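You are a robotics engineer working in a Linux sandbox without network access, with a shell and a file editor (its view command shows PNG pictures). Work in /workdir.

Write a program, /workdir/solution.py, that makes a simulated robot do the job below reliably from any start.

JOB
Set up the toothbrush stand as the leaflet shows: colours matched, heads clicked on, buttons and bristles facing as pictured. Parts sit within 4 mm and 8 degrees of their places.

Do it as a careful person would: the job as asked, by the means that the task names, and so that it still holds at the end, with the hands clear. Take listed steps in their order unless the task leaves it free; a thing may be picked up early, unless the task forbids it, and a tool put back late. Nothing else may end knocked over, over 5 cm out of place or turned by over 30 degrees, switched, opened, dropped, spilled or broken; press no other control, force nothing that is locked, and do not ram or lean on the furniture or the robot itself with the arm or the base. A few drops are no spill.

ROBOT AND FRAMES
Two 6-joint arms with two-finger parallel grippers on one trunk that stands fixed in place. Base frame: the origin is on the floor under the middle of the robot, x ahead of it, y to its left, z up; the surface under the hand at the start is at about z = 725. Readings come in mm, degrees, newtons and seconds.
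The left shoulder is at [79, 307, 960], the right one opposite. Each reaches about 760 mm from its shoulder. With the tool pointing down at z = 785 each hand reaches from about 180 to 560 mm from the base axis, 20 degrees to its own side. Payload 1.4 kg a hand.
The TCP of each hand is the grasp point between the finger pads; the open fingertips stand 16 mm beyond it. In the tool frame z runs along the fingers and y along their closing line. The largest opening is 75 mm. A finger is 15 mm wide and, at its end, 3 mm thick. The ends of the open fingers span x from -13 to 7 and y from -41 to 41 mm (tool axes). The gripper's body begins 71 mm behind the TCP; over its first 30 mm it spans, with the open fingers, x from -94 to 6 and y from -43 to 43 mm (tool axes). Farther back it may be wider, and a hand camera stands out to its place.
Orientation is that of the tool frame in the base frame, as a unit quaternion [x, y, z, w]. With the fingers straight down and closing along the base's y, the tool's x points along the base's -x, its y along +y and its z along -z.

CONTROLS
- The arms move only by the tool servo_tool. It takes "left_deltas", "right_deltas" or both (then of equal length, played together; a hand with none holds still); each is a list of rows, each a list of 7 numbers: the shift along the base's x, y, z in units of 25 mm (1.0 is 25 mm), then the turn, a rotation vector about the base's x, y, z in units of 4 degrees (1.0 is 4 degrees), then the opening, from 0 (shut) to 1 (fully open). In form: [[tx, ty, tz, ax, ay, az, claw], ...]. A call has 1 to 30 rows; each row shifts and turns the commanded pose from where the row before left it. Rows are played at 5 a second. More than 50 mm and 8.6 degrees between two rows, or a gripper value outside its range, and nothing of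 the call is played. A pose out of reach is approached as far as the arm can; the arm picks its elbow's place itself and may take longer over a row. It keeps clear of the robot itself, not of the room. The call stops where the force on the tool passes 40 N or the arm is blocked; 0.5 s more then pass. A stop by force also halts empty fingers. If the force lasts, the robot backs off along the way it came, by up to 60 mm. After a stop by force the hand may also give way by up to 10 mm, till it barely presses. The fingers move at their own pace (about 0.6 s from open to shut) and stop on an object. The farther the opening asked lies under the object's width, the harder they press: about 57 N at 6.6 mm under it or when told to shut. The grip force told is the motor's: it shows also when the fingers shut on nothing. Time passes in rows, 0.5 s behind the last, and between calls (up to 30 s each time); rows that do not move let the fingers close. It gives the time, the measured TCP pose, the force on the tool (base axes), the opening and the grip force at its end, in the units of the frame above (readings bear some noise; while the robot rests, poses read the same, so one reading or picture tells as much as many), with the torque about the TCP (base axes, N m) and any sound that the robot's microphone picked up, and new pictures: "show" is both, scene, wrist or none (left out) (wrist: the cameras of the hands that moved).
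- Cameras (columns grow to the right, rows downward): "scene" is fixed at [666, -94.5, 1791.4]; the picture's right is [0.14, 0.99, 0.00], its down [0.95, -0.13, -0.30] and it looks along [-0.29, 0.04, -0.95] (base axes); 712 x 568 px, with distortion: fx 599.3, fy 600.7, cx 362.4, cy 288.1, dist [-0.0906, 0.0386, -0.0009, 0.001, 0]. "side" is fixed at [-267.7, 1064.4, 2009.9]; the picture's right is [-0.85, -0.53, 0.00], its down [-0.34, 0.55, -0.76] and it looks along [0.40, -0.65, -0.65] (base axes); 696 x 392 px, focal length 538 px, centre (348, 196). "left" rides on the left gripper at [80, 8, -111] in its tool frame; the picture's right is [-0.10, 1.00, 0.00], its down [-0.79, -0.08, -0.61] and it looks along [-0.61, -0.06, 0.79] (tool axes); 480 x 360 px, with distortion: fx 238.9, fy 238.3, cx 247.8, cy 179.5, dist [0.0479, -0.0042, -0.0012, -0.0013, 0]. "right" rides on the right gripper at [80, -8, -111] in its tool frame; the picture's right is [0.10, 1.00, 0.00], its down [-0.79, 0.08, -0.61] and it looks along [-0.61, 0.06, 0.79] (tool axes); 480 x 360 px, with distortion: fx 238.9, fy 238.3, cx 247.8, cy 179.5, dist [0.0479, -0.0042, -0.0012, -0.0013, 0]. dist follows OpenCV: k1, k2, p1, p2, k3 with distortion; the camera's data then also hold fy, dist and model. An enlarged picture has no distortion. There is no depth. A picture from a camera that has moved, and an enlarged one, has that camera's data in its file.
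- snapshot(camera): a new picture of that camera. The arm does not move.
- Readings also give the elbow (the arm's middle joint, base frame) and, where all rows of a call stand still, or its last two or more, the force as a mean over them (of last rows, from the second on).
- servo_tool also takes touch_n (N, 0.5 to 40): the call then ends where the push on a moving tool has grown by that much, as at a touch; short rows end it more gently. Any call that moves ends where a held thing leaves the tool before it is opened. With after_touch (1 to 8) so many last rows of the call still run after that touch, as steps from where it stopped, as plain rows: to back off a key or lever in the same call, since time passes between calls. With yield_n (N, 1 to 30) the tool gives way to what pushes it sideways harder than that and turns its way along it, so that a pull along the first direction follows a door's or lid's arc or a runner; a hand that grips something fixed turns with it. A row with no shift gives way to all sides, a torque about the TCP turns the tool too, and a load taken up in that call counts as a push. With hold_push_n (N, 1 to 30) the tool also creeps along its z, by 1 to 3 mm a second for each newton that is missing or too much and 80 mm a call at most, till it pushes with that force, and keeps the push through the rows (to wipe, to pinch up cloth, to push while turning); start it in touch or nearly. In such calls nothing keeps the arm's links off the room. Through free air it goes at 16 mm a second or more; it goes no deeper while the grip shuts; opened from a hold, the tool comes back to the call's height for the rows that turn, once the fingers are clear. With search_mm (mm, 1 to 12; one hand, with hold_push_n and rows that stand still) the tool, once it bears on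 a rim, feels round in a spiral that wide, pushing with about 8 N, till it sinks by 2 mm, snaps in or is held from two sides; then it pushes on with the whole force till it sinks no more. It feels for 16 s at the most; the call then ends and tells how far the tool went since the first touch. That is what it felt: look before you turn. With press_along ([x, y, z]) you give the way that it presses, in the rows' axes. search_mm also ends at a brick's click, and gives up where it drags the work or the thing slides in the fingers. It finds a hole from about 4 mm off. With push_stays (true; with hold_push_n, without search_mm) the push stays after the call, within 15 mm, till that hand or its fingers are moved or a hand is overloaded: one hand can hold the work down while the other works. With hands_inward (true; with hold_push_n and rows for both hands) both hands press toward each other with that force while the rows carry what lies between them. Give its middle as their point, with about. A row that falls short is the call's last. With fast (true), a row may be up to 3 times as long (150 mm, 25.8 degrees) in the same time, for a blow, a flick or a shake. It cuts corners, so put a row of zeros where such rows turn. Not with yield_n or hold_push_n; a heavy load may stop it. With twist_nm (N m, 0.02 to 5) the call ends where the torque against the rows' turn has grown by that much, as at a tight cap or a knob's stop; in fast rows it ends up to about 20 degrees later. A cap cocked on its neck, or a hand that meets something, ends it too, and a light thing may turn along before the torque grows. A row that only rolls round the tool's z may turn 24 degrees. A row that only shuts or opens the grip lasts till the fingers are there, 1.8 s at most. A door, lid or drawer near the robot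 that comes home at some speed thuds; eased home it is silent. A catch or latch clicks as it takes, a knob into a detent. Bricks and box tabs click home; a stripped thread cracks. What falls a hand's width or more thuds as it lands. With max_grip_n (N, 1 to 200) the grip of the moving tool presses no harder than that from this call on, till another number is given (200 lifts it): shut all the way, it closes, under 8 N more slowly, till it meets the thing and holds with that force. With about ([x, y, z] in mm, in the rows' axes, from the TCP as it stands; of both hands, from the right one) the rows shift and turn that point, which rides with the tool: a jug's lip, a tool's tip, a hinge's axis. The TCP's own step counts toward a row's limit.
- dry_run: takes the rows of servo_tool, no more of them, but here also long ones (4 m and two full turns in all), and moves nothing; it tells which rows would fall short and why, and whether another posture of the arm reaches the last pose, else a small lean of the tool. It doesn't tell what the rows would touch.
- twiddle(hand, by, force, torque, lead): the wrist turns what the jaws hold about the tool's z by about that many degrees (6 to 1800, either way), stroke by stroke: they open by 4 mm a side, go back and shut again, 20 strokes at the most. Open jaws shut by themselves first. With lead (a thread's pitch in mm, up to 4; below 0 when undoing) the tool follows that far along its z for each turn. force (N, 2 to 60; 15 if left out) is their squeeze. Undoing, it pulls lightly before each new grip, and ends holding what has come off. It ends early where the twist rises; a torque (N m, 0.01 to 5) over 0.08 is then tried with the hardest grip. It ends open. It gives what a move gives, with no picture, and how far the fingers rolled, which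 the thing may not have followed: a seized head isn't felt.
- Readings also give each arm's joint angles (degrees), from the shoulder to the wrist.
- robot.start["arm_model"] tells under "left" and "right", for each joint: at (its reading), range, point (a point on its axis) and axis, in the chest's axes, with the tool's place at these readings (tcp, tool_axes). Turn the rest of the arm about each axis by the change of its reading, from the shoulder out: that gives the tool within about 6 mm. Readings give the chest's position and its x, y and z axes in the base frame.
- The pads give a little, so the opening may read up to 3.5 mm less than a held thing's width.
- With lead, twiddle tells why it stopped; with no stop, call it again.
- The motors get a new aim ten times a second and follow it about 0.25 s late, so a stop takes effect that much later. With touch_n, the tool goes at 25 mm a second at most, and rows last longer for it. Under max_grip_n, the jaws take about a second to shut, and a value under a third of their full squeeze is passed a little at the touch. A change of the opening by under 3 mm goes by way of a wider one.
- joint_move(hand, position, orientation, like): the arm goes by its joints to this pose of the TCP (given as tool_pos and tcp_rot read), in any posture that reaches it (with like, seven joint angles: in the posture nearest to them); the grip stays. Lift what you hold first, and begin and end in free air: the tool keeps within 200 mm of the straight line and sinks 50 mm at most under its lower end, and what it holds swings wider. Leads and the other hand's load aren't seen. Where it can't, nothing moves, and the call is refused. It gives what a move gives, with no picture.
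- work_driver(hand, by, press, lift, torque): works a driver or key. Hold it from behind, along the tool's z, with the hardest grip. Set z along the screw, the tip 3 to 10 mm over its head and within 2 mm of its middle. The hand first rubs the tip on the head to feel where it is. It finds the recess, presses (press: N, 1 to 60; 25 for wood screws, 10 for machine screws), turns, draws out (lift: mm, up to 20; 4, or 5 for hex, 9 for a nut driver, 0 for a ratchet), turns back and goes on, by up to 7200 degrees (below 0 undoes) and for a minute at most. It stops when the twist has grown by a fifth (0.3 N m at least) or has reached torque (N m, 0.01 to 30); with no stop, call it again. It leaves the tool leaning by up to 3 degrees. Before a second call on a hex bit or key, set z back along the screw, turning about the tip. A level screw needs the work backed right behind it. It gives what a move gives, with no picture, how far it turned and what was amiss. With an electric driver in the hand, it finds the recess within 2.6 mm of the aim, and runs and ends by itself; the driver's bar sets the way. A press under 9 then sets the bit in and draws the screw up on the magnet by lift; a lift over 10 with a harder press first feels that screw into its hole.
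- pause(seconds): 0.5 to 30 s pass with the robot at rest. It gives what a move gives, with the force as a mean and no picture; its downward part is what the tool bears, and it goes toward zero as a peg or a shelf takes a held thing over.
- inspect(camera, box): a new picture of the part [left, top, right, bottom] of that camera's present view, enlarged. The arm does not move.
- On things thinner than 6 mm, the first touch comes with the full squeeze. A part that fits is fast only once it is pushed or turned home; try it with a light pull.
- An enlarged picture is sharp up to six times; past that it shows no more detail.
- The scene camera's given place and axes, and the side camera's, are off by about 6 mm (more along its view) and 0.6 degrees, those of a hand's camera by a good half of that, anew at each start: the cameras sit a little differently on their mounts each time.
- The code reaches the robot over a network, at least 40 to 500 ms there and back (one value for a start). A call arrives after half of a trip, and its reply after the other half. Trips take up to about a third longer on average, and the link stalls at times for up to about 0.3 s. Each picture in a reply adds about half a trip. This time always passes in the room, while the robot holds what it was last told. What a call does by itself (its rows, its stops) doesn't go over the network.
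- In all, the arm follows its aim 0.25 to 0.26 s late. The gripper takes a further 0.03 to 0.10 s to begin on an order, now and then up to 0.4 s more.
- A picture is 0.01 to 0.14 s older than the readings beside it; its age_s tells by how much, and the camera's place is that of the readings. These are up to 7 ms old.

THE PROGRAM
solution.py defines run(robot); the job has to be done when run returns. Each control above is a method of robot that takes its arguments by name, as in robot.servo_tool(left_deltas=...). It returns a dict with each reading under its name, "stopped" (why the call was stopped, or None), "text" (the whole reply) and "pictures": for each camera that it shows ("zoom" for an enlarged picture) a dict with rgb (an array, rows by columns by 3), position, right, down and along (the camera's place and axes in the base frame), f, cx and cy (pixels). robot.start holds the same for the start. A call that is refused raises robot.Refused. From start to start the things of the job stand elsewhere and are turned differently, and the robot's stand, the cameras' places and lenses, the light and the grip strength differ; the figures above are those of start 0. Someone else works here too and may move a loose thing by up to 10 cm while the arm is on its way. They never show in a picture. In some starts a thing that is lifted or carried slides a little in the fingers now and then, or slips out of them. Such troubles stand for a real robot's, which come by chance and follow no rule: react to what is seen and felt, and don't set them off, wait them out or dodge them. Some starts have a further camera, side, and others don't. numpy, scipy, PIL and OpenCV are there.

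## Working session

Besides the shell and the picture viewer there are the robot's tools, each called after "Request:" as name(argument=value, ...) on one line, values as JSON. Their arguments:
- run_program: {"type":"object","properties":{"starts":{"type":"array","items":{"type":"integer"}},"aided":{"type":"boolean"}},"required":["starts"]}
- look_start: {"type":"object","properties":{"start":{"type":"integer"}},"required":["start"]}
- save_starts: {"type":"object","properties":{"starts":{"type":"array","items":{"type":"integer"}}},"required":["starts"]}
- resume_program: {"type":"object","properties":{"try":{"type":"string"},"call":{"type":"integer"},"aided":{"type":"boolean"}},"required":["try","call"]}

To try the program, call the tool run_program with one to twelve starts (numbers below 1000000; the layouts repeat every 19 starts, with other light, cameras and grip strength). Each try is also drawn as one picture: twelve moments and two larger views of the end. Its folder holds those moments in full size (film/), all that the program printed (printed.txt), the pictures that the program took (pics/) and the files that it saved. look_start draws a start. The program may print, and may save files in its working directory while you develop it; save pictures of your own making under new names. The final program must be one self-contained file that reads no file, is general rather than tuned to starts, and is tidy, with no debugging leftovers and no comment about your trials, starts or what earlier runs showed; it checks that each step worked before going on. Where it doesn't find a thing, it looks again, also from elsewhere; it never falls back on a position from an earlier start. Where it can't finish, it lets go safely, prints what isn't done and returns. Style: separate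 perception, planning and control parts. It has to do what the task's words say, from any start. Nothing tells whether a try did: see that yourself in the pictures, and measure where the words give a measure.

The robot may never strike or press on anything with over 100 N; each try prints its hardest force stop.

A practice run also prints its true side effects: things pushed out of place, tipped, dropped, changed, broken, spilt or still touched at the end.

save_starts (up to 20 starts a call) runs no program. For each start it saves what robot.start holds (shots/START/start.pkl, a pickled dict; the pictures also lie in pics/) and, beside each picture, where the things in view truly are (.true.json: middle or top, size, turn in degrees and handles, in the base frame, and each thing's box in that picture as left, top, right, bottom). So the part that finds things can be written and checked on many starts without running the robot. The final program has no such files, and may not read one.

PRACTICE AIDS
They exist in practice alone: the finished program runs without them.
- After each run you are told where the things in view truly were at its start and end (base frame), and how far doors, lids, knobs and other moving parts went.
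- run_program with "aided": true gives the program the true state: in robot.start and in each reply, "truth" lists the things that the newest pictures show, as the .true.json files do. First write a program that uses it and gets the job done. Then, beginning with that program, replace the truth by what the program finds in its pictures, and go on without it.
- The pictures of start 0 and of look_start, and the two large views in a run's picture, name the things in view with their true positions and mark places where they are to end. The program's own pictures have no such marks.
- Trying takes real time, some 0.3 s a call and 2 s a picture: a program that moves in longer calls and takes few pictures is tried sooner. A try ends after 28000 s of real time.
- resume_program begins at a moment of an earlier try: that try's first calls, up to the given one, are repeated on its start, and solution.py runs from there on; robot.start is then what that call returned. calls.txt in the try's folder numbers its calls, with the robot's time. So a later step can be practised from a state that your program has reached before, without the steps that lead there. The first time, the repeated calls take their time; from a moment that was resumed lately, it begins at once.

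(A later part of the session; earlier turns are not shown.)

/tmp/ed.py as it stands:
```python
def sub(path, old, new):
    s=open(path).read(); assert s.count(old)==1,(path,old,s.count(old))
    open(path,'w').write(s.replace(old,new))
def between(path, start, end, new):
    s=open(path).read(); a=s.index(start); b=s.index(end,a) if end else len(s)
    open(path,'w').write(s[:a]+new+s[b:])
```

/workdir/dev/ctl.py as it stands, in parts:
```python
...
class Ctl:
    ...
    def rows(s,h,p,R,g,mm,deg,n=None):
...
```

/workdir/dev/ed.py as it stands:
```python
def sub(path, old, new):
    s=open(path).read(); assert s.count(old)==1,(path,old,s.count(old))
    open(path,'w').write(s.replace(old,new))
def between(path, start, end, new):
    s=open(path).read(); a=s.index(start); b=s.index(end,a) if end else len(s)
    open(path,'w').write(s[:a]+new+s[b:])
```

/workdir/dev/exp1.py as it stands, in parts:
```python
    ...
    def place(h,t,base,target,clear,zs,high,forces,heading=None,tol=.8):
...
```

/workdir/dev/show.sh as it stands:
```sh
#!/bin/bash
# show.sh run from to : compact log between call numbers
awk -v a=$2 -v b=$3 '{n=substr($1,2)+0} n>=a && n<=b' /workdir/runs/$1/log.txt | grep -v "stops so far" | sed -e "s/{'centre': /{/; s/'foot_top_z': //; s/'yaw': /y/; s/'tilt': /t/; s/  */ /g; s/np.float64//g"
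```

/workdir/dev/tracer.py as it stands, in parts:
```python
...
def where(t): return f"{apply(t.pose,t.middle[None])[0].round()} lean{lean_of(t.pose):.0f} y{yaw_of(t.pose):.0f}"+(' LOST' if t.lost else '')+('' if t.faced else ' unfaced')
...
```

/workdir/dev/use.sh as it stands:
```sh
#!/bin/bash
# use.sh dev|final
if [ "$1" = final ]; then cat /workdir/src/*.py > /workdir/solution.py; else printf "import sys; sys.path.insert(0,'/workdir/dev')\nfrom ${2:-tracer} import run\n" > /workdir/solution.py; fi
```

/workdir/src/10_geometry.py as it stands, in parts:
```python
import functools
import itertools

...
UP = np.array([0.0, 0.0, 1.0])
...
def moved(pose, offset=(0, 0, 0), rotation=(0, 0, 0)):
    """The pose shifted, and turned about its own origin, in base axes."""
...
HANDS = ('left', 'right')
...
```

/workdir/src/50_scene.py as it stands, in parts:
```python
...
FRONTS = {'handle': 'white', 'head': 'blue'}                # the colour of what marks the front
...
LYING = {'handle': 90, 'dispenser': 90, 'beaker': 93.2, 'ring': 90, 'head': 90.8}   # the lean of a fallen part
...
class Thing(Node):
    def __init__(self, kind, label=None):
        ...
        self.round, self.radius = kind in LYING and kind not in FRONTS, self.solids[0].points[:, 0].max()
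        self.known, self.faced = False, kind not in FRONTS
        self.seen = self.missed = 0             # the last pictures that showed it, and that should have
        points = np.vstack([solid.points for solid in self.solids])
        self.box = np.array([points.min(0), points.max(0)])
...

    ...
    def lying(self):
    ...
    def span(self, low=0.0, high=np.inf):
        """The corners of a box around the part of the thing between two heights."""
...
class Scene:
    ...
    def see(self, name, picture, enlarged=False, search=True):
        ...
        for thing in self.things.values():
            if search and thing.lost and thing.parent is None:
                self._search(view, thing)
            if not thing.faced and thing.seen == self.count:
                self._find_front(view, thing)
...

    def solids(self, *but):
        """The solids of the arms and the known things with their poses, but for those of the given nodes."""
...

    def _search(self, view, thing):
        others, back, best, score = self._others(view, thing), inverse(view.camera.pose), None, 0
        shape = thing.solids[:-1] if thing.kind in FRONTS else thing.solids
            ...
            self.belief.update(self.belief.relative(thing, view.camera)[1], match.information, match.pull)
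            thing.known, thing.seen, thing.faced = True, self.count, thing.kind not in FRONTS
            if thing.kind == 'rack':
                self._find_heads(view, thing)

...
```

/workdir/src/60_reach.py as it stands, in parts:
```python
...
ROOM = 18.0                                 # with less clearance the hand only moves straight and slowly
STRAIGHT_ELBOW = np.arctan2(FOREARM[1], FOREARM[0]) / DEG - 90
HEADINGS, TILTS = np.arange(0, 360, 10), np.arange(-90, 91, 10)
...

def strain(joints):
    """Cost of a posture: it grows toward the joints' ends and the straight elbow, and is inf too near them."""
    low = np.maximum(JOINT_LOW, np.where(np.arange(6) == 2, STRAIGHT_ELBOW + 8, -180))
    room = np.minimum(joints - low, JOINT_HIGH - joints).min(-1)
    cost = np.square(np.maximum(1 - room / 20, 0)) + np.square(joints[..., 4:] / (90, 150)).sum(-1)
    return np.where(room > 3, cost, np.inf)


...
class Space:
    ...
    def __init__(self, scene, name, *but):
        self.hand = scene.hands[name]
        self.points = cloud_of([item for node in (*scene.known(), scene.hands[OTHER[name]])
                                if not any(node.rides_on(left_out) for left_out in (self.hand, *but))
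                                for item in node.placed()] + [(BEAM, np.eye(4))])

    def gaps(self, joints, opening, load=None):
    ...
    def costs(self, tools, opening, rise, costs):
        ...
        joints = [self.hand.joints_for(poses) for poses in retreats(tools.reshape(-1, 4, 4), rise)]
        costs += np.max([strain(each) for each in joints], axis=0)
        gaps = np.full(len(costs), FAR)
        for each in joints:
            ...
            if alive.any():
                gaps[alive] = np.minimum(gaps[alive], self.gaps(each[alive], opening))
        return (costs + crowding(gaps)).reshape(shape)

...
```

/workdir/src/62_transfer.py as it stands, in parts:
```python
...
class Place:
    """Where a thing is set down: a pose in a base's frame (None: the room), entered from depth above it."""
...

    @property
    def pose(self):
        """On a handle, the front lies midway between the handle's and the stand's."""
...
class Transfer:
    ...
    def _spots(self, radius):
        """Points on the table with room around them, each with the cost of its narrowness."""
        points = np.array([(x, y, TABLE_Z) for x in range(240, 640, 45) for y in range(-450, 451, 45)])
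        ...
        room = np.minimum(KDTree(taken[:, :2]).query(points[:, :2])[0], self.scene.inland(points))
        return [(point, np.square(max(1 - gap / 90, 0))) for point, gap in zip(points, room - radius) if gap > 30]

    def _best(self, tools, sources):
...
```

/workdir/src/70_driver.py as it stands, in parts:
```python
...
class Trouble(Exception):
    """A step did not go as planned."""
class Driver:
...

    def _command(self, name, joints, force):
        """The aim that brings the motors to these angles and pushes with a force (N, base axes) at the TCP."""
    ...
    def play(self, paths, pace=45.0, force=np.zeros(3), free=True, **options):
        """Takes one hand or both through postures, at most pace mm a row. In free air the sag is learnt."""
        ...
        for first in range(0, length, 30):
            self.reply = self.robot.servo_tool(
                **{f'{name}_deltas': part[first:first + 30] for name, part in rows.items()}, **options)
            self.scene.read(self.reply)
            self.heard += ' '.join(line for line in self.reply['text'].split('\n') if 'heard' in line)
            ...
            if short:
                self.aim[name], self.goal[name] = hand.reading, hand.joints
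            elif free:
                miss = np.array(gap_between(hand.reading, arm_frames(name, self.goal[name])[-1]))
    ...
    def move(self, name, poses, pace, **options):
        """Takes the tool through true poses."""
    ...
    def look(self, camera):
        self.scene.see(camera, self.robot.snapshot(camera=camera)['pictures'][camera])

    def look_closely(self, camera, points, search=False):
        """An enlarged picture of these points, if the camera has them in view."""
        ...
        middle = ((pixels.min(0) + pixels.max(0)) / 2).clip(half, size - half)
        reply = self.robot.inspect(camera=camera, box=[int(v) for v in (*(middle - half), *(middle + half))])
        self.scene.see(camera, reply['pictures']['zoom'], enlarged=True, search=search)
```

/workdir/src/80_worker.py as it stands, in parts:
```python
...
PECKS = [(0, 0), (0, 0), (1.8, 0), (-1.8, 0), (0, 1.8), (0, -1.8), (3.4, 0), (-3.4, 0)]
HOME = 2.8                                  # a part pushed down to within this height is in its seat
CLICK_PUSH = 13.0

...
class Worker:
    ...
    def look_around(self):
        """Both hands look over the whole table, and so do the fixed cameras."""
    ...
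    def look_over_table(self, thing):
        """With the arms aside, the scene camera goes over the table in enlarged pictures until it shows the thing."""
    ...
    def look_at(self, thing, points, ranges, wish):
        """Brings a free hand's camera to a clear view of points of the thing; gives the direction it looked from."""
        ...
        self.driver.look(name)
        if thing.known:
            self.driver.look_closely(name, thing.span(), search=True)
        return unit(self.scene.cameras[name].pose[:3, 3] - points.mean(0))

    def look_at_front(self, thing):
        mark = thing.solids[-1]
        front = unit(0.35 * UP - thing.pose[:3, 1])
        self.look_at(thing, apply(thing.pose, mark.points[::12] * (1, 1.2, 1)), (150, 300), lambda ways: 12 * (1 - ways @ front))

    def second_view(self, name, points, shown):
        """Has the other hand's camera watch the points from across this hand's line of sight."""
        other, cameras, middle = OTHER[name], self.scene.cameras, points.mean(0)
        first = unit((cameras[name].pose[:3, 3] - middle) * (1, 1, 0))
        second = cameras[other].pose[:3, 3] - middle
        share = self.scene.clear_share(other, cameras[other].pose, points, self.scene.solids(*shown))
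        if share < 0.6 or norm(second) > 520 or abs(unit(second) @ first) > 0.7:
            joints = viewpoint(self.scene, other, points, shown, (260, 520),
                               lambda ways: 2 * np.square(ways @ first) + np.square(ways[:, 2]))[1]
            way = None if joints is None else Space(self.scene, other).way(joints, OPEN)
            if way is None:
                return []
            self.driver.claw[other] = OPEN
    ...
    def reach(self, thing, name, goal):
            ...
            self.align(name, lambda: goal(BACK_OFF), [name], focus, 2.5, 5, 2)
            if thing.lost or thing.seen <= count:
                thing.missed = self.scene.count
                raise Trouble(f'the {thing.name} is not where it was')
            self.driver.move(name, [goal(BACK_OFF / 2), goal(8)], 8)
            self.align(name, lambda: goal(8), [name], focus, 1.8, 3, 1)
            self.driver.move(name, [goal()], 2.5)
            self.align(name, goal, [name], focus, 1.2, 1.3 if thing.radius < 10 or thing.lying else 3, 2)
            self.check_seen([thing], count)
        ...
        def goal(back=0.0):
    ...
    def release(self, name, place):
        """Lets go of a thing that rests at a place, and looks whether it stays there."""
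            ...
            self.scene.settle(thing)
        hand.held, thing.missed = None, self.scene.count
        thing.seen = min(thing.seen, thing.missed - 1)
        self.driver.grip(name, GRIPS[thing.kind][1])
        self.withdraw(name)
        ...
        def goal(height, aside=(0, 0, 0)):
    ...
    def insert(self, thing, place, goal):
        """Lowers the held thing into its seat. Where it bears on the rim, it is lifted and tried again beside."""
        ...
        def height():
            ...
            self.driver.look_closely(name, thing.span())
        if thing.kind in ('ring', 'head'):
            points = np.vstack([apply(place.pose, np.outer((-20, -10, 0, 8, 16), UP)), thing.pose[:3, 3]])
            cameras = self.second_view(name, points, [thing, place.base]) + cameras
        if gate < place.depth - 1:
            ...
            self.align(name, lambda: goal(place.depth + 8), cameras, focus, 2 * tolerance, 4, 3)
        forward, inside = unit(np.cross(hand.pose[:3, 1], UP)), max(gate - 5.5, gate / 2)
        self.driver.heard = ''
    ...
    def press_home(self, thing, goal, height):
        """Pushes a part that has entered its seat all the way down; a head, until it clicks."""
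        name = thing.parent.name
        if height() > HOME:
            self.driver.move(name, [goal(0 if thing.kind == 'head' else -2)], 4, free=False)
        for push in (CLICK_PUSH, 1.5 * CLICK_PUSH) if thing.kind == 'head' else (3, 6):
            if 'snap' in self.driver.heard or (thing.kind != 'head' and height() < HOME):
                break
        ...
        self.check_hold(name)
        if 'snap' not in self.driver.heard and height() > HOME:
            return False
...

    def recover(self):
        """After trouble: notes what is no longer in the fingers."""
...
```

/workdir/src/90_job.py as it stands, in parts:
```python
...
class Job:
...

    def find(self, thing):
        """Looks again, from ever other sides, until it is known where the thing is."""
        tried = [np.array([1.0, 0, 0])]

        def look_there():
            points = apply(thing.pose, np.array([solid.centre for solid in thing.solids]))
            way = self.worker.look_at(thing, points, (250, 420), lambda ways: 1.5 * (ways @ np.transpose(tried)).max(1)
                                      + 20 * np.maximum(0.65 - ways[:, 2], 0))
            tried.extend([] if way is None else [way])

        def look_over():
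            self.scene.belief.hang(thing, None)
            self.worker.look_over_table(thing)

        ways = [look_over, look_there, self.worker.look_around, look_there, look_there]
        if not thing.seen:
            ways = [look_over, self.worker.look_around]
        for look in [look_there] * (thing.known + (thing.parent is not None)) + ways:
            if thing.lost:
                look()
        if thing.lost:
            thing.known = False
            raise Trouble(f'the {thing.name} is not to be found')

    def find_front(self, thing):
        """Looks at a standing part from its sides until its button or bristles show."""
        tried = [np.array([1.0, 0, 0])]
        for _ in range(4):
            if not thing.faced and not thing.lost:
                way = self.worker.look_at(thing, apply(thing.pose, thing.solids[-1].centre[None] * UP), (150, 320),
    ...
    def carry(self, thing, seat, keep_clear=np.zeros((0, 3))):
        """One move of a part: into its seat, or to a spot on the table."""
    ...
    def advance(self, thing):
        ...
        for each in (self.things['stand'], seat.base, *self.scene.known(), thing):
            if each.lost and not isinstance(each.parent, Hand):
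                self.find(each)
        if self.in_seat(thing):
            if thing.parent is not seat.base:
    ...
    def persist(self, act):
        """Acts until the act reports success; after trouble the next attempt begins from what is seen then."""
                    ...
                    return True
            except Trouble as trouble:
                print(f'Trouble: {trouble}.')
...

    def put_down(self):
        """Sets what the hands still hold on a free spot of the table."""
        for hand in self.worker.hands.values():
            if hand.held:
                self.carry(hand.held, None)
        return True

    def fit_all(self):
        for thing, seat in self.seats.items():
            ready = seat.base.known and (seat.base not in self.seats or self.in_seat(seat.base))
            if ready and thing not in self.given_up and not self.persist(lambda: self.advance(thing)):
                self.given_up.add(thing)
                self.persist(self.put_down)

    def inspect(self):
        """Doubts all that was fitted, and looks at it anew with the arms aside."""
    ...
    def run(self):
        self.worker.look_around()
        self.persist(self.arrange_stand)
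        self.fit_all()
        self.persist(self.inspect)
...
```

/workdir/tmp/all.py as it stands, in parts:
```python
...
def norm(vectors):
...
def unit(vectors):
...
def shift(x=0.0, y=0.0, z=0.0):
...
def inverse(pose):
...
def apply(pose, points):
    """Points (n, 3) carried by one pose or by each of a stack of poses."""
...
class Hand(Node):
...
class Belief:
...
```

View /workdir/tmp/v.png

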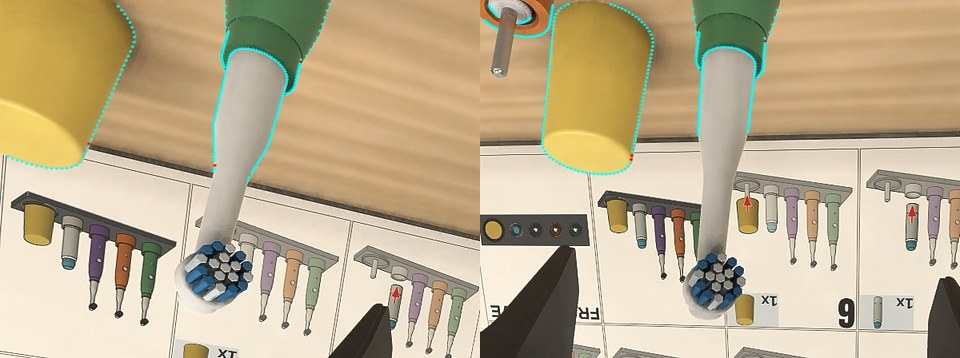

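```bash
cd /workdir; cat > tmp/e1.py <<'EOF'
import sys; sys.path.insert(0,'dev')
from ed import *
# --- sure flag
sub('src/50_scene.py',"""        self.known, self.faced = False, kind not in FRONTS
""","""        self.known, self.faced = False, kind not in FRONTS
        self.glimpsed = False                   # found again, but from where standing and lying look alike
""")
sub('src/50_scene.py',"""            if search and thing.lost and thing.parent is None:
                self._search(view, thing)
""","""            if thing.glimpsed and thing.parent is None and self._from_above(view, thing):
                thing.seen = min(thing.seen, self.count - 1)
                thing.missed = self.count
            if search and thing.lost and thing.parent is None:
                self._search(view, thing)
""")
sub('src/50_scene.py',"""    def _search(self, view, thing):
""","""    def _from_above(self, view, thing):
        \"\"\"Whether the view shows all of the thing, large and so steeply that it tells standing from lying.\"\"\"
        seen = apply(inverse(view.camera.pose), thing.span())
        sight = view.camera.pose[:3, 3] - apply(thing.pose, thing.middle[None])[0]
        return unit(sight)[2] > 0.8 and view.focal > 1.3 * norm(sight) and view.contains(view.project(seen)).all()

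    def _search(self, view, thing):
""")
sub('src/50_scene.py',"""            thing.known, thing.seen, thing.faced = True, self.count, thing.kind not in FRONTS
            if thing.kind == 'rack':""","""            thing.glimpsed = thing.seen > 0 and thing.kind in LYING and not self._from_above(view, thing)
            thing.known, thing.seen, thing.faced = True, self.count, thing.kind not in FRONTS
            if thing.kind == 'rack':""")
EOF
python3 tmp/e1.py; dev/show.sh 015_start38 0 2000 | grep -E "TROUBLE|Trouble|OVER|LOOK AT|PLAN|!!|END" | sed -n '1,200p' | tail -42 | cut -c1-230
```

```text
[12 19s] PLAN green handle 0.0 left hd-50 t20 at[375. 140. 841.] 1s 
[42 92s] LOOK AT green handle [-0.08 -0.92 0.38] [354. 32. 811.] lean0 y-78 sd 0.9 {[353.0, 39.0, 811.0], y-78.0, t0, [737.0, 885.0]}
[42 92s] PLAN orange handle 0.2 left hd-50 t10 at[397. 269. 840.] 1s 
[77 177s] LOOK AT orange handle [ 0.08 -0.88 0.46] [365. -23. 811.] lean0 y-79 sd 0.8 {[365.0, -16.0, 811.0], y-79.0, t0, [737.0, 885.0]}
[77 177s] PLAN purple handle 0.1 left hd-60 t20 at[385. 205. 840.] 2s 
[113 257s] LOOK AT purple handle [ 0.03 -0.88 0.48] [376. -75. 812.] lean0 y-78 sd 0.8 {[376.0, -68.0, 811.0], y-78.0, t0, [737.0, 885.0]}
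[113 257s] PLAN green ring 1.3 right hd-26 t20 at[ 326. -422. 743.] 0s 
[153 339s] PLAN orange ring 1.3 right hd3 t20 at[ 308. -325. 743.] 1s 
[189 420s] PLAN purple ring 1.3 right hd-7 t20 at[ 590. -406. 743.] 0s 
[243 512s] PLAN first head 0.6 right hd-1 t20 at[ 442. -328. 758.] 0s 
[273 584s] !! ['heard: snap']
[279 590s] PLAN second head 0.6 right hd-0 t20 at[ 441. -379. 758.] 1s 
[317 669s] !! ['heard: snap']
[323 674s] PLAN third head 0.6 right hd-1 t20 at[ 442. -429. 758.] 0s 
[337 709s] !! stopped in row 22 (right hand): the held thing left the tool; the commanded pose is now the measured one ['heard: thud', 'stopped in row 22 (right hand): the held thing left the tool; the commanded pose is now the me
[337 709s] TROUBLE in approach : stopped in row 22 (right hand): the held thing left the tool; the commanded pose is now the measured one
[337 709s] Trouble: stopped in row 22 (right hand): the held thing left the tool; the commanded pose is now the measured one.
[343 725s] OVER third head [ 450. -242. 732.] lean91 y-164 unfaced {[454.0, -261.0, 760.0], y-85.0, t0, [725.0, 796.0]}
[343 725s] PLAN third head 6.5 right hd-74 t31 at[ 454. -256. 744.] 0s [ 450. -242. 732.] lean91 y-164 unfaced
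[350 746s] TROUBLE in grasp : the third head is not where it was
[350 746s] Trouble: the third head is not where it was.
[351 746s] PLAN third head 6.5 right hd-74 t31 at[ 454. -256. 744.] 0s [ 450. -242. 732.] lean91 y-164 unfaced
[357 759s] TROUBLE in grasp : the third head is not where it was
[357 759s] Trouble: the third head is not where it was.
[358 759s] PLAN third head 6.5 right hd-74 t31 at[ 454. -257. 744.] 0s [ 450. -242. 732.] lean91 y-164 unfaced
[364 772s] TROUBLE in grasp : the third head is not where it was
[364 772s] Trouble: the third head is not where it was.
[365 772s] PLAN third head 6.4 right hd-74 t32 at[ 454. -257. 744.] 0s [ 450. -242. 732.] lean92 y-164 unfaced
[371 786s] TROUBLE in grasp : the third head is not where it was
[371 786s] Trouble: the third head is not where it was.
[375 797s] LOOK AT third head [-0.77 0.03 0.64] [ 458. -269. 760.] lean0 y2 unfaced sd 4.9 {[454.0, -261.0, 760.0], y-85.0, t0, [725.0, 796.0]}
[375 797s] PLAN dispenser 0.0 left hd-16 t20 at[519. 168. 824.] 2s 
[410 863s] PLAN beaker 0.3 right hd47 t30 at[508. 7. 799.] 3s 
[452 968s] LOOK AT green handle [ 0.11 -0.92 0.39] [354. 33. 812.] lean0 y-78 sd 0.8 {[354.0, 39.0, 811.0], y-78.0, t0, [737.0, 885.0]}
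[455 980s] LOOK AT orange handle [-0. -0.93 0.37] [366. -22. 811.] lean0 y-79 sd 0.8 {[365.0, -16.0, 811.0], y-79.0, t0, [737.0, 885.0]}
[458 989s] LOOK AT first head [ 0.03 -0.95 0.32] [354. 33. 903.] lean0 y-79 sd 7.5 {[351.0, 39.0, 903.0], y-78.0, t0, [867.0, 938.0]}
[461 998s] LOOK AT first head [ 0.12 -0.95 0.3 ] [354. 33. 903.] lean0 y-79 sd 7.3 {[351.0, 39.0, 903.0], y-78.0, t0, [867.0, 938.0]}
[464 1009s] LOOK AT second head [ 0.08 -0.95 0.3 ] [366. -22. 903.] lean0 y-78 sd 3.7 {[362.0, -16.0, 903.0], y-79.0, t0, [867.0, 938.0]}
[467 1019s] LOOK AT second head [-0.07 -0.96 0.29] [366. -22. 903.] lean0 y-78 sd 3.6 {[362.0, -16.0, 903.0], y-79.0, t0, [867.0, 938.0]}
[469 1030s] END cpu 282
```

```bash
cd /workdir; cat > tmp/e2.py <<'EOF'
import sys; sys.path.insert(0,'dev')
from ed import *
sub('src/50_scene.py',"""            if thing.glimpsed and thing.parent is None and self._from_above(view, thing):
                thing.seen = min(thing.seen, self.count - 1)
                thing.missed = self.count
""","""            if search and thing.glimpsed and thing.parent is None and self._from_above(view, thing):
                thing.known = False
""")
sub('src/80_worker.py',"""        if thing.known:
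            self.driver.look_closely(name, thing.span(), search=True)
""","""        if thing.seen:
            self.driver.look_closely(name, thing.span(), search=True)
""")
between('src/80_worker.py',"    def look_at_front(self, thing):","    def second_view(",'''    def look_at_front(self, thing):
        """Looks at a button or bristles from the front; at bristles with nothing white or grey behind them."""
        pose, mark = thing.pose, thing.solids[-1]
        pale = [item for item in self.scene.solids(thing, *self.hands.values()) if item[0].colour in SHADED]

        def for_button(ways):
            return 12 * (1 - ways @ unit(0.35 * UP - pose[:3, 1]))

        def for_bristles(ways):
            around = apply(pose, mark.centre + [(x, 0, z) for x in (-15, 15) for z in (-25, 0, 25)])
            behind = [first_hits(-ways, [(solid, shift(*-point) @ at) for solid, at in pale])[1] >= 0 for point in around]
            return 30 * np.square(ways @ pose[:3, 0]) + 20 * np.maximum(ways @ pose[:3, 1] + 0.4, 0) + 6 * np.mean(behind, 0)

        self.look_at(thing, apply(pose, mark.points[::12] * (1, 1.2, 1)), (150, 300),
                     for_button if thing.kind == 'handle' else for_bristles)

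''')
sub('src/80_worker.py',"""                thing.missed = self.scene.count
                raise Trouble(f'the {thing.name} is not where it was')
            self.driver.move(name, [goal(BACK_OFF / 2), goal(8)], 8)""","""                thing.missed, thing.glimpsed = self.scene.count, thing.kind in LYING
                raise Trouble(f'the {thing.name} is not where it was')
            self.driver.move(name, [goal(BACK_OFF / 2), goal(8)], 8)""")
between('src/90_job.py',"    def find(self, thing):","    def find_front(",'''    def find(self, thing):
        """Looks again, from ever other sides, until it is known where the thing is and whether it stands."""
        tried = [np.array([1.0, 0, 0])]

        def look_there(steep=0.65):
            points = apply(thing.pose, np.array([solid.centre for solid in thing.solids]))
            way = self.worker.look_at(thing, points, (230, 420), lambda ways: 1.5 * (ways @ np.transpose(tried)).max(1)
                                      + 20 * np.maximum(steep - ways[:, 2], 0))
            tried.extend([] if way is None else [way])

        def look_over():
            self.scene.belief.hang(thing, None)
            self.worker.look_over_table(thing)

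        looks = [look_over, look_there, self.worker.look_around, look_there, look_there]
        if not thing.seen:
            looks = [look_over, self.worker.look_around]
        for look in [look_there] * (thing.known + (thing.parent is not None)) + looks:
            if thing.lost:
                look()
            if thing.glimpsed and not thing.lost:
                count = self.scene.count
                look_there(0.87)
                thing.glimpsed, thing.missed = False, max(thing.missed, count + 0.5)
        if thing.lost:
            thing.known = False
            raise Trouble(f'the {thing.name} is not to be found')

''')
sub('src/90_job.py',"""            if each.lost and not isinstance(each.parent, Hand):
                self.find(each)
        if self.in_seat""","""            if (each.lost or each.glimpsed) and not isinstance(each.parent, Hand):
                self.find(each)
        if self.in_seat""")
EOF
python3 tmp/e2.py; dev/show.sh 015_start33 0 2000 | grep -E "TROUBLE|Trouble|PLAN disp|  set|lifted|END" | tail -22 | cut -c1-200; dev/show.sh 015_start21 420 520 | grep -v " see " | head -40 | cut -c1-200
```

```text
[46 102s] lifted hd40 t10 at[ 0. -1. 108.] plan hd40 t10 at[ 0. 0. 109.] {[430.0, 197.0, 827.0], y-95.0, t1, [753.0, 901.0]}
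[78 157s] lifted hd50 t10 at[ 1. 0. 109.] plan hd50 t10 at[ 0. 0. 109.] {[440.0, 325.0, 828.0], y-95.0, t1, [753.0, 902.0]}
[114 239s] lifted hd20 t20 at[ -1. 0. 108.] plan hd20 t20 at[ 0. 0. 109.] {[434.0, 260.0, 828.0], y-95.0, t0, [754.0, 902.0]}
[165 323s] lifted hd-10 t20 at[-1. 0. 18.] plan hd-10 t20 at[-1. 0. 19.] {[524.0, -407.0, 754.0], y-18.0, t0, [750.0, 758.0]}
[229 427s] lifted hd-13 t51 at[-7. 2. 15.] plan hd-10 t50 at[-8. 1. 16.] {[727.0, -344.0, 752.0], y86.0, t1, [748.0, 756.0]}
[276 485s] lifted hd-10 t30 at[-3. 1. 18.] plan hd-10 t30 at[-3. 1. 18.] {[555.0, -366.0, 753.0], y102.0, t0, [749.0, 758.0]}
[316 532s] lifted hd90 t20 at[ 0. -1. 23.] plan hd90 t20 at[-0. -1. 24.] {[472.0, -182.0, 793.0], y-74.0, t0, [758.0, 829.0]}
[361 613s] lifted hd90 t20 at[ 0. -1. 24.] plan hd90 t20 at[-0. -1. 24.] {[487.0, -229.0, 793.0], y-73.0, t0, [757.0, 829.0]}
[397 678s] lifted hd90 t30 at[ 0. -2. 23.] plan hd90 t30 at[-0. -3. 24.] {[502.0, -277.0, 796.0], y-73.0, t1, [760.0, 831.0]}
[420 728s] PLAN dispenser 4.3 left hd-3 t20 at[559. 234. 786.] 6s 
[434 756s] lifted hd-10 t20 at[ 1. -0. 62.] plan hd-10 t20 at[ 0. 0. 61.] {[562.0, 235.0, 804.0], y-67.0, t1, [745.0, 862.0]}
[450 807s] PLAN dispenser 1.2 right hd33 t30 at[422. -92. 824.] 4s 
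[468 849s] lifted hd61 t29 at[-0. 1. 97.] plan hd60 t30 at[ 0. 0. 99.] {[422.0, -92.0, 807.0], y-103.0, t1, [749.0, 866.0]}
[481 869s] PLAN dispenser 1.2 right hd-21 t30 at[ 468. -449. 824.] 1s 
[494 884s] lifted hd61 t30 at[-0. 1. 96.] plan hd60 t30 at[ 0. 0. 99.] {[463.0, -447.0, 805.0], y-156.0, t1, [747.0, 863.0]}
[506 900s] PLAN dispenser 1.2 right hd-20 t30 at[ 513. -449. 824.] 1s 
[517 914s] lifted hd61 t30 at[-0. 0. 98.] plan hd60 t30 at[ 0. 0. 99.] {[508.0, -447.0, 805.0], y-154.0, t1, [746.0, 863.0]}
[529 928s] PLAN dispenser 1.2 right hd-20 t30 at[ 510. -450. 824.] 1s 
[540 942s] lifted hd61 t30 at[ 0. 1. 98.] plan hd60 t30 at[ 0. 0. 99.] {[507.0, -448.0, 805.0], y-153.0, t1, [747.0, 863.0]}
[579 999s] lifted hd11 t49 at[-1. -0. 73.] plan hd10 t50 at[ 0. 0. 72.] {[640.0, -213.0, 785.0], y-40.0, t1, [747.0, 824.0]}
[611 1076s] END cpu 327
[420 921s] move rel [ 0.1 -0.1 23.2] rot [-0.2 -0.1 0.3] sd [0.3 0.7 0.3] 3.0 push -0.0 F [-0.4, -0.1, -1.2] 
[423 925s] move rel [-0.2 -0.1 23.4] rot [ 0. -0.1 -0.3] sd [0.4 0.7 0.3] 3.0 push -0.0 F [-0.2, -0.4, -0.6] 
[426 930s] move rel [-0.7 0.3 24.3] rot [ 0.1 0.1 -0.1] sd [0.3 0.7 0.3] 3.0 push -0.0 F [0.5, 1.4, 0.4] 
[428 930s] aligned [-0.8 -0.7 0.6] [-0.1 0.2 0.1] rel [-1.1 0.4 23.9] rot [ 0.1 0.2 -0.1] sd [0.2 0.3 0.2] 3.0
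[429 935s] move rel [-0.7 -1.1 11.9] rot [0.2 0.4 0.1] sd [0.5 0.8 0.5] 3.0 push -0.0 F [1.1, 0.5, 2.1] 
[430 937s] move rel [-1.4 -0.5 6.5] rot [0.3 0.7 0.1] sd [0.6 0.9 0.5] 3.0 push -0.0 F [-0.1, -0.1, 3.4] 
[431 940s] !! ['heard: snap']
[431 940s] move rel [ 0.4 0.1 -1.4] rot [ 0.2 -0.2 0.1] sd [0.7 1. 0.6] 3.0 push 13.0 F [-0.1, -0.3, 12.5] heard: snap
[436 946s] PUT third head rel [-0. -0. -0.1] rot [0.2 0.2 1.1] sd [0.2 0.3 0.5] 2.2 {[326.0, -36.0, 903.0], y-116.0, t0, [867.0, 938.0]}
[437 946s] PLAN dispenser 0.3 left hd-39 t0 at[541. 251. 786.] 2s 
[442 962s] aligned [1. 1.1 0.3] [-0. 0.2 -0.1] 
[444 966s] aligned [ 0.2 1.3 -1.3] [-0. -0.2 0.1] 
[446 969s] aligned [0.2 0.8 1.9] [-0.1 -0.4 0.3] 
[447 972s] gripped dispenser w 26.0 in hand 
[449 974s] lifted hd-40 t-1 at[ 0. -1. 57.] plan hd-40 t0 at[ 0. 0. 60.] {[541.0, 254.0, 806.0], y-72.0, t0, [748.0, 864.0]}
[449 974s] set 0.1 ('stand', 'hd-68 t-1 at[300. -90. 794.]', 90) 0s
[456 1004s] move rel [ 0.2 0. 29.3] rot [ 0.1 -0.1 -0.2] sd [0.8 1. 0.9] 2.5 push -0.0 F [0.7, -0.9, -0.4] 
[457 1004s] aligned [ 0.1 -0.8 -1.2] [0.1 0.2 0.1] rel [-0.3 0.6 30.7] rot [-0. -0.2 0.2] sd [0.3 0.3 0.7] 2.2
[458 1008s] move rel [ 0.4 -1. 15.9] rot [-0.2 -0.4 0.1] sd [0.7 0.9 0.9] 2.2 push -0.0 F [-0.3, 0.3, -0.6] 
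[459 1010s] move rel [-0. -1.6 1.5] rot [-0.1 -0.4 0.1] sd [0.8 1. 0.9] 2.2 push -0.0 F [-1.5, 2.8, 1.0] 
[464 1016s] PUT dispenser rel [ 0.4 -0.4 0.7] rot [-0. -0.3 0.8] sd [0.2 0.2 0.5] 2.6 {[304.0, -88.0, 795.0], y-100.0, t0, [737.0, 853.0]}
[465 1016s] PLAN beaker 0.0 right hd28 t20 at[539. -79. 800.] 3s 
[474 1053s] aligned [-2.1 -0.3 -0.1] [ 0.1 -0.1 0.1] 
[476 1057s] aligned [0.3 1.4 1.6] [ 0.1 -0.3 -0. ] 
[478 1060s] aligned [ 0.1 0.4 -0.4] [ 0.2 -0.4 -0.1] 
[479 1062s] gripped beaker w 49.5 in hand 
[481 1065s] lifted hd31 t19 at[ 2. 1. 75.] plan hd30 t20 at[ 0. 0. 75.] {[541.0, -75.0, 787.0], y-144.0, t0, [748.0, 825.0]}
[481 1065s] set 0.0 ('stand', 'hd53 t19 at[ 271. -146. 812.]', 140) 0s
[481 1065s] way right 40 4.4s
[487 1086s] move rel [-0.1 0.7 55.2] rot [-0.1 -0.2 -0.1] sd [0.7 0.8 0.7] 2.0 push -0.0 F [-0.5, 0.2, -0.2] 
[488 1086s] aligned [ 0.9 -0.1 0.9] [ 0.2 -0. -0.1] rel [-0.9 0.2 55.1] rot [-0.2 0.1 -0.2] sd [0.6 0.5 0.6] 1.5
[489 1090s] move rel [-1. -1.4 11.8] rot [-0.2 0.1 -0.3] sd [0.9 1. 0.9] 1.5 push -0.0 F [-0.3, -0.4, -0.1] 
[491 1092s] move rel [-1.9 -0.8 11.5] rot [-0.3 0.4 -0.2] sd [0.4 0.6 0.6] 1.3 push -0.0 F [-0.4, -0.4, -1.2] 
[493 1095s] move rel [ 1.4 -0.2 11.8] rot [-0.1 -0.3 -0.1] sd [0.4 0.7 0.6] 1.1 push -0.0 F [-0.9, 0.2, -0.6] 
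[495 1097s] move rel [ 0.8 0.1 11.9] rot [ 0. -0.1 -0.1] sd [0.4 0.5 0.5] 1.0 push -0.0 F [-0.1, 0.0, -0.2] 
[496 1097s] aligned [-1. 0.5 -0.5] [-0. 0.1 0.1] rel [ 0.9 -0.9 12. ] rot [-0. -0.1 -0.2] sd [0.3 0.2 0.4] 0.9
[497 1100s] move rel [0.2 0.6 3.2] rot [ 0. -0.1 -0. ] sd [0.5 0.7 0.6] 0.9 push -0.0 F [-0.6, -1.9, 7.6] 
[498 1102s] move rel [-0.1 0.1 3.3] rot [-0.2 0.1 -0.3] sd [0.5 0.7 0.6] 0.9 push 2.5 F [-0.2, -0.4, 3.6] 
[500 1105s] move rel [ 1.1 2.4 12.4] rot [-0.1 -0. -0.2] sd [0.6 0.8 0.7] 0.9 push -0.0 F [-0.2, 0.6, 0.1] 
[501 1106s] move rel [ 1.4 1.3 12.3] rot [ 0.3 -0.2 0.1] sd [1.9 1.5 1.3] 1.5 push -0.0 F [1.4, 0.8, -1.4] 
```

```bash
cd /workdir; cat > tmp/e3.py <<'EOF'
import sys; sys.path.insert(0,'dev')
from ed import *
sub('src/50_scene.py',"""    @property
    def lying(self):""","""    def question(self, count):
        \"\"\"From now on it counts as lost, unless a picture after this one shows it.\"\"\"
        self.missed = max(self.missed, count + 0.5)

    @property
    def lying(self):""")
sub('src/90_job.py',"""                thing.glimpsed, thing.missed = False, max(thing.missed, count + 0.5)
""","""                thing.glimpsed = False
                thing.question(count)
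""")
sub('src/80_worker.py',"""            if thing.lost or thing.seen <= count:
                thing.missed, thing.glimpsed = self.scene.count, thing.kind in LYING
""","""            thing.question(count)
            if thing.lost:
                thing.glimpsed = thing.kind in LYING
""")
sub('src/80_worker.py',"""        hand.held, thing.missed = None, self.scene.count
        thing.seen = min(thing.seen, thing.missed - 1)
""","""        hand.held, thing.glimpsed = None, False
        thing.question(self.scene.count)
""")
# grace
sub('src/60_reach.py',"""def strain(joints):
    \"\"\"Cost of a posture: it grows toward the joints' ends and the straight elbow, and is inf too near them.\"\"\"
    low = np.maximum(JOINT_LOW, np.where(np.arange(6) == 2, STRAIGHT_ELBOW + 8, -180))
    room = np.minimum(joints - low, JOINT_HIGH - joints).min(-1)
""","""def strain(joints, grace=0.0):
    \"\"\"Cost of a posture: it grows toward the joints' ends and the straight elbow, and is inf too near them.\"\"\"
    low = np.maximum(JOINT_LOW, np.where(np.arange(6) == 2, STRAIGHT_ELBOW + 8, -180))
    room = np.minimum(joints - low, JOINT_HIGH - joints).min(-1) + grace
""")
sub('src/60_reach.py',"""        self.hand = scene.hands[name]
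        self.points""","""        self.hand = scene.hands[name]
        self.grace = GRACE if self.hand.held else 0.0
        self.points""")
sub('src/60_reach.py',"""        costs += np.max([strain(each) for each in joints], axis=0)
""","""        costs += np.max([strain(each, self.grace) for each in joints], axis=0)
""")
sub('src/60_reach.py',"""                gaps[alive] = np.minimum(gaps[alive], self.gaps(each[alive], opening))
""","""                gaps[alive] = np.minimum(gaps[alive], self.gaps(each[alive], opening) + self.grace)
""")
sub('src/60_reach.py',"""STRAIGHT_ELBOW =""","""GRACE = 2.2                                 # mm and degrees by which margins may shrink once a part is in the hand
STRAIGHT_ELBOW =""")
sub('src/80_worker.py',"""1.3 if thing.radius < 10 or thing.lying else 3, 2)""","""1.3 if thing.radius < 10 or thing.lying else 2, 2)""")
sub('src/62_transfer.py',"""        return [(point, np.square(max(1 - gap / 90, 0))) for point, gap in zip(points, room - radius) if gap > 30]
""","""        costs = np.square(np.maximum(1 - (room - radius) / 90, 0)) + norm(points - self.thing.pose[:3, 3]) / 1000
        return [(point, cost) for point, gap, cost in zip(points, room - radius, costs) if gap > 30]
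""")
sub('src/62_transfer.py',"""each with the cost of its narrowness.""","""each with the cost of its narrowness and distance.""")
# beaker
sub('src/80_worker.py',"""        if thing.kind in ('ring', 'head'):
            points = np.vstack([apply(place.pose, np.outer((-20, -10, 0, 8, 16), UP)), thing.pose[:3, 3]])
""","""        if thing.kind in ('ring', 'head', 'beaker'):
            points = np.vstack([apply(place.pose, np.outer((-20, -10, 0, 8, 16), UP).clip(-place.local[2, 3] + STAND_FLOOR + 1, None) * UP), thing.pose[:3, 3]])
""")
EOF
python3 tmp/e3.py; grep -n "for along, across in PECKS" -A16 src/80_worker.py
```

```text
313:        for along, across in PECKS:
314-            aside = along * forward + across * np.cross(UP, forward)
315-            self.driver.move(name, [goal(gate + 6.5, aside)], 5)
316-            self.align(name, lambda: goal(gate + 6.5, aside), cameras, focus, tolerance, 3, 4)
317-            self.check_seen([place.base], count)
318-            self.driver.move(name, [goal(gate, aside), goal(max(gate - 10, -2), aside)], 2.5, free=False)
319-            if height() > inside:
320-                self.driver.move(name, [goal(max(gate - 10, 0), aside)], 4, force=-2.5 * UP, free=False)
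321-            self.check_hold(name)
322-            if height() < inside and self.press_home(thing, lambda height: goal(height, aside), height):
323-                return
324-            self.relax(name)
325-            self.driver.move(name, [moved(hand.pose, (gate + 6.5 - height()) * UP)], 5, free=False)
326-            self.belief.loosen(thing, thing.slack() / 16)
327-        raise Trouble(f'the {thing.name} does not go into its seat')
328-
329-    def press_home(self, thing, goal, height):
```

```bash
cd /workdir; cat > tmp/e4.py <<'EOF'
import sys; sys.path.insert(0,'dev')
from ed import *
sub('src/80_worker.py',"""np.outer((-20, -10, 0, 8, 16), UP).clip(-place.local[2, 3] + STAND_FLOOR + 1, None) * UP)""","""np.outer((-20, -10, 0, 8, 16), UP))""")
sub('src/80_worker.py',"""HOME = 2.8                                  # a part pushed down to within this height is in its seat
""","""HOME = {'handle': 2.8, 'dispenser': 2.8, 'beaker': 4.0, 'ring': 2.8, 'head': 2.8}     # lower than this is seated
""")
sub('src/80_worker.py',"max(gate - 5.5, gate / 2)","max(gate - 5.5, gate / 2, HOME[thing.kind])")
sub('src/80_worker.py',"""        name = thing.parent.name
        if height() > HOME:""","""        name, home = thing.parent.name, HOME[thing.kind]
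        if height() > home:""")
sub('src/80_worker.py',"height() < HOME):","height() < home):")
sub('src/80_worker.py',"and height() > HOME:","and height() > home:")
sub('src/80_worker.py',"""    def recover(self):""","""    def let_go(self, name):
        \"\"\"The last resort: lowers what the hand holds until it rests on something, and opens.\"\"\"
        hand = self.hands[name]
        drop = np.linspace(0, hand.held.span()[:, 2].min() - TABLE_Z, 12)
        postures = hand.joints_for(moved(hand.pose, -np.outer(drop, UP)))
        with contextlib.suppress(Trouble):
            self.driver.play({name: postures[np.isfinite(strain(postures, GRACE))]}, 5, free=False, touch_n=8)
        self.release(name, Place(None, hand.held.pose))

    def recover(self):""")
sub('src/10_geometry.py',"import functools\n","import contextlib\nimport functools\n")
# driver: refusals become trouble
sub('src/70_driver.py',"""    def _command(self, name, joints, force):""","""    def _call(self, control, **arguments):
        try:
            return getattr(self.robot, control)(**arguments)
        except self.robot.Refused as refusal:
            for name in HANDS:
                self._forget_aim(name)
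            raise Trouble(f'{control} was refused ({refusal})') from refusal

    def _forget_aim(self, name):
        self.aim[name], self.goal[name] = self.scene.hands[name].reading, self.scene.hands[name].joints

    def _command(self, name, joints, force):""")
sub('src/70_driver.py',"""            self.reply = self.robot.servo_tool(
                **{f'{name}_deltas': part[first:first + 30] for name, part in rows.items()}, **options)
""","""            deltas = {f'{name}_deltas': part[first:first + 30] for name, part in rows.items()}
            self.reply = self._call('servo_tool', **deltas, **options)
""")
sub('src/70_driver.py',"""                self.aim[name], self.goal[name] = hand.reading, hand.joints
""","""                self._forget_aim(name)
""")
sub('src/70_driver.py',"self.robot.snapshot(camera=camera)","self._call('snapshot', camera=camera)")
sub('src/70_driver.py',"self.robot.inspect(camera=camera, box","self._call('inspect', camera=camera, box")
between('src/90_job.py',"    def put_down(self):","    def fit_all(",'''    def put_down(self):
        """Sets what the hands still hold on a free spot of the table."""
        for hand in self.worker.hands.values():
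            if hand.held:
                self.carry(hand.held, None)
        return True

    def free_hands(self):
        if not self.persist(self.put_down):
            self.persist(lambda: [self.worker.let_go(name) for name, hand in self.worker.hands.items() if hand.held] or True)

''')
sub('src/90_job.py',"""                self.given_up.add(thing)
                self.persist(self.put_down)
""","""                self.given_up.add(thing)
                self.free_hands()
""")
sub('src/90_job.py',"except Trouble as trouble:","except (Trouble, ValueError) as trouble:")
sub('src/90_job.py',"""        self.worker.look_around()
        self.persist(self.arrange_stand)
""","""        self.persist(lambda: self.worker.look_around() or True)
        self.persist(self.arrange_stand)
        self.free_hands()
""")
EOF
python3 tmp/e4.py; dev/use.sh final; python3 -c "import ast;ast.parse(open('solution.py').read())"
```

```text
(no output)
```

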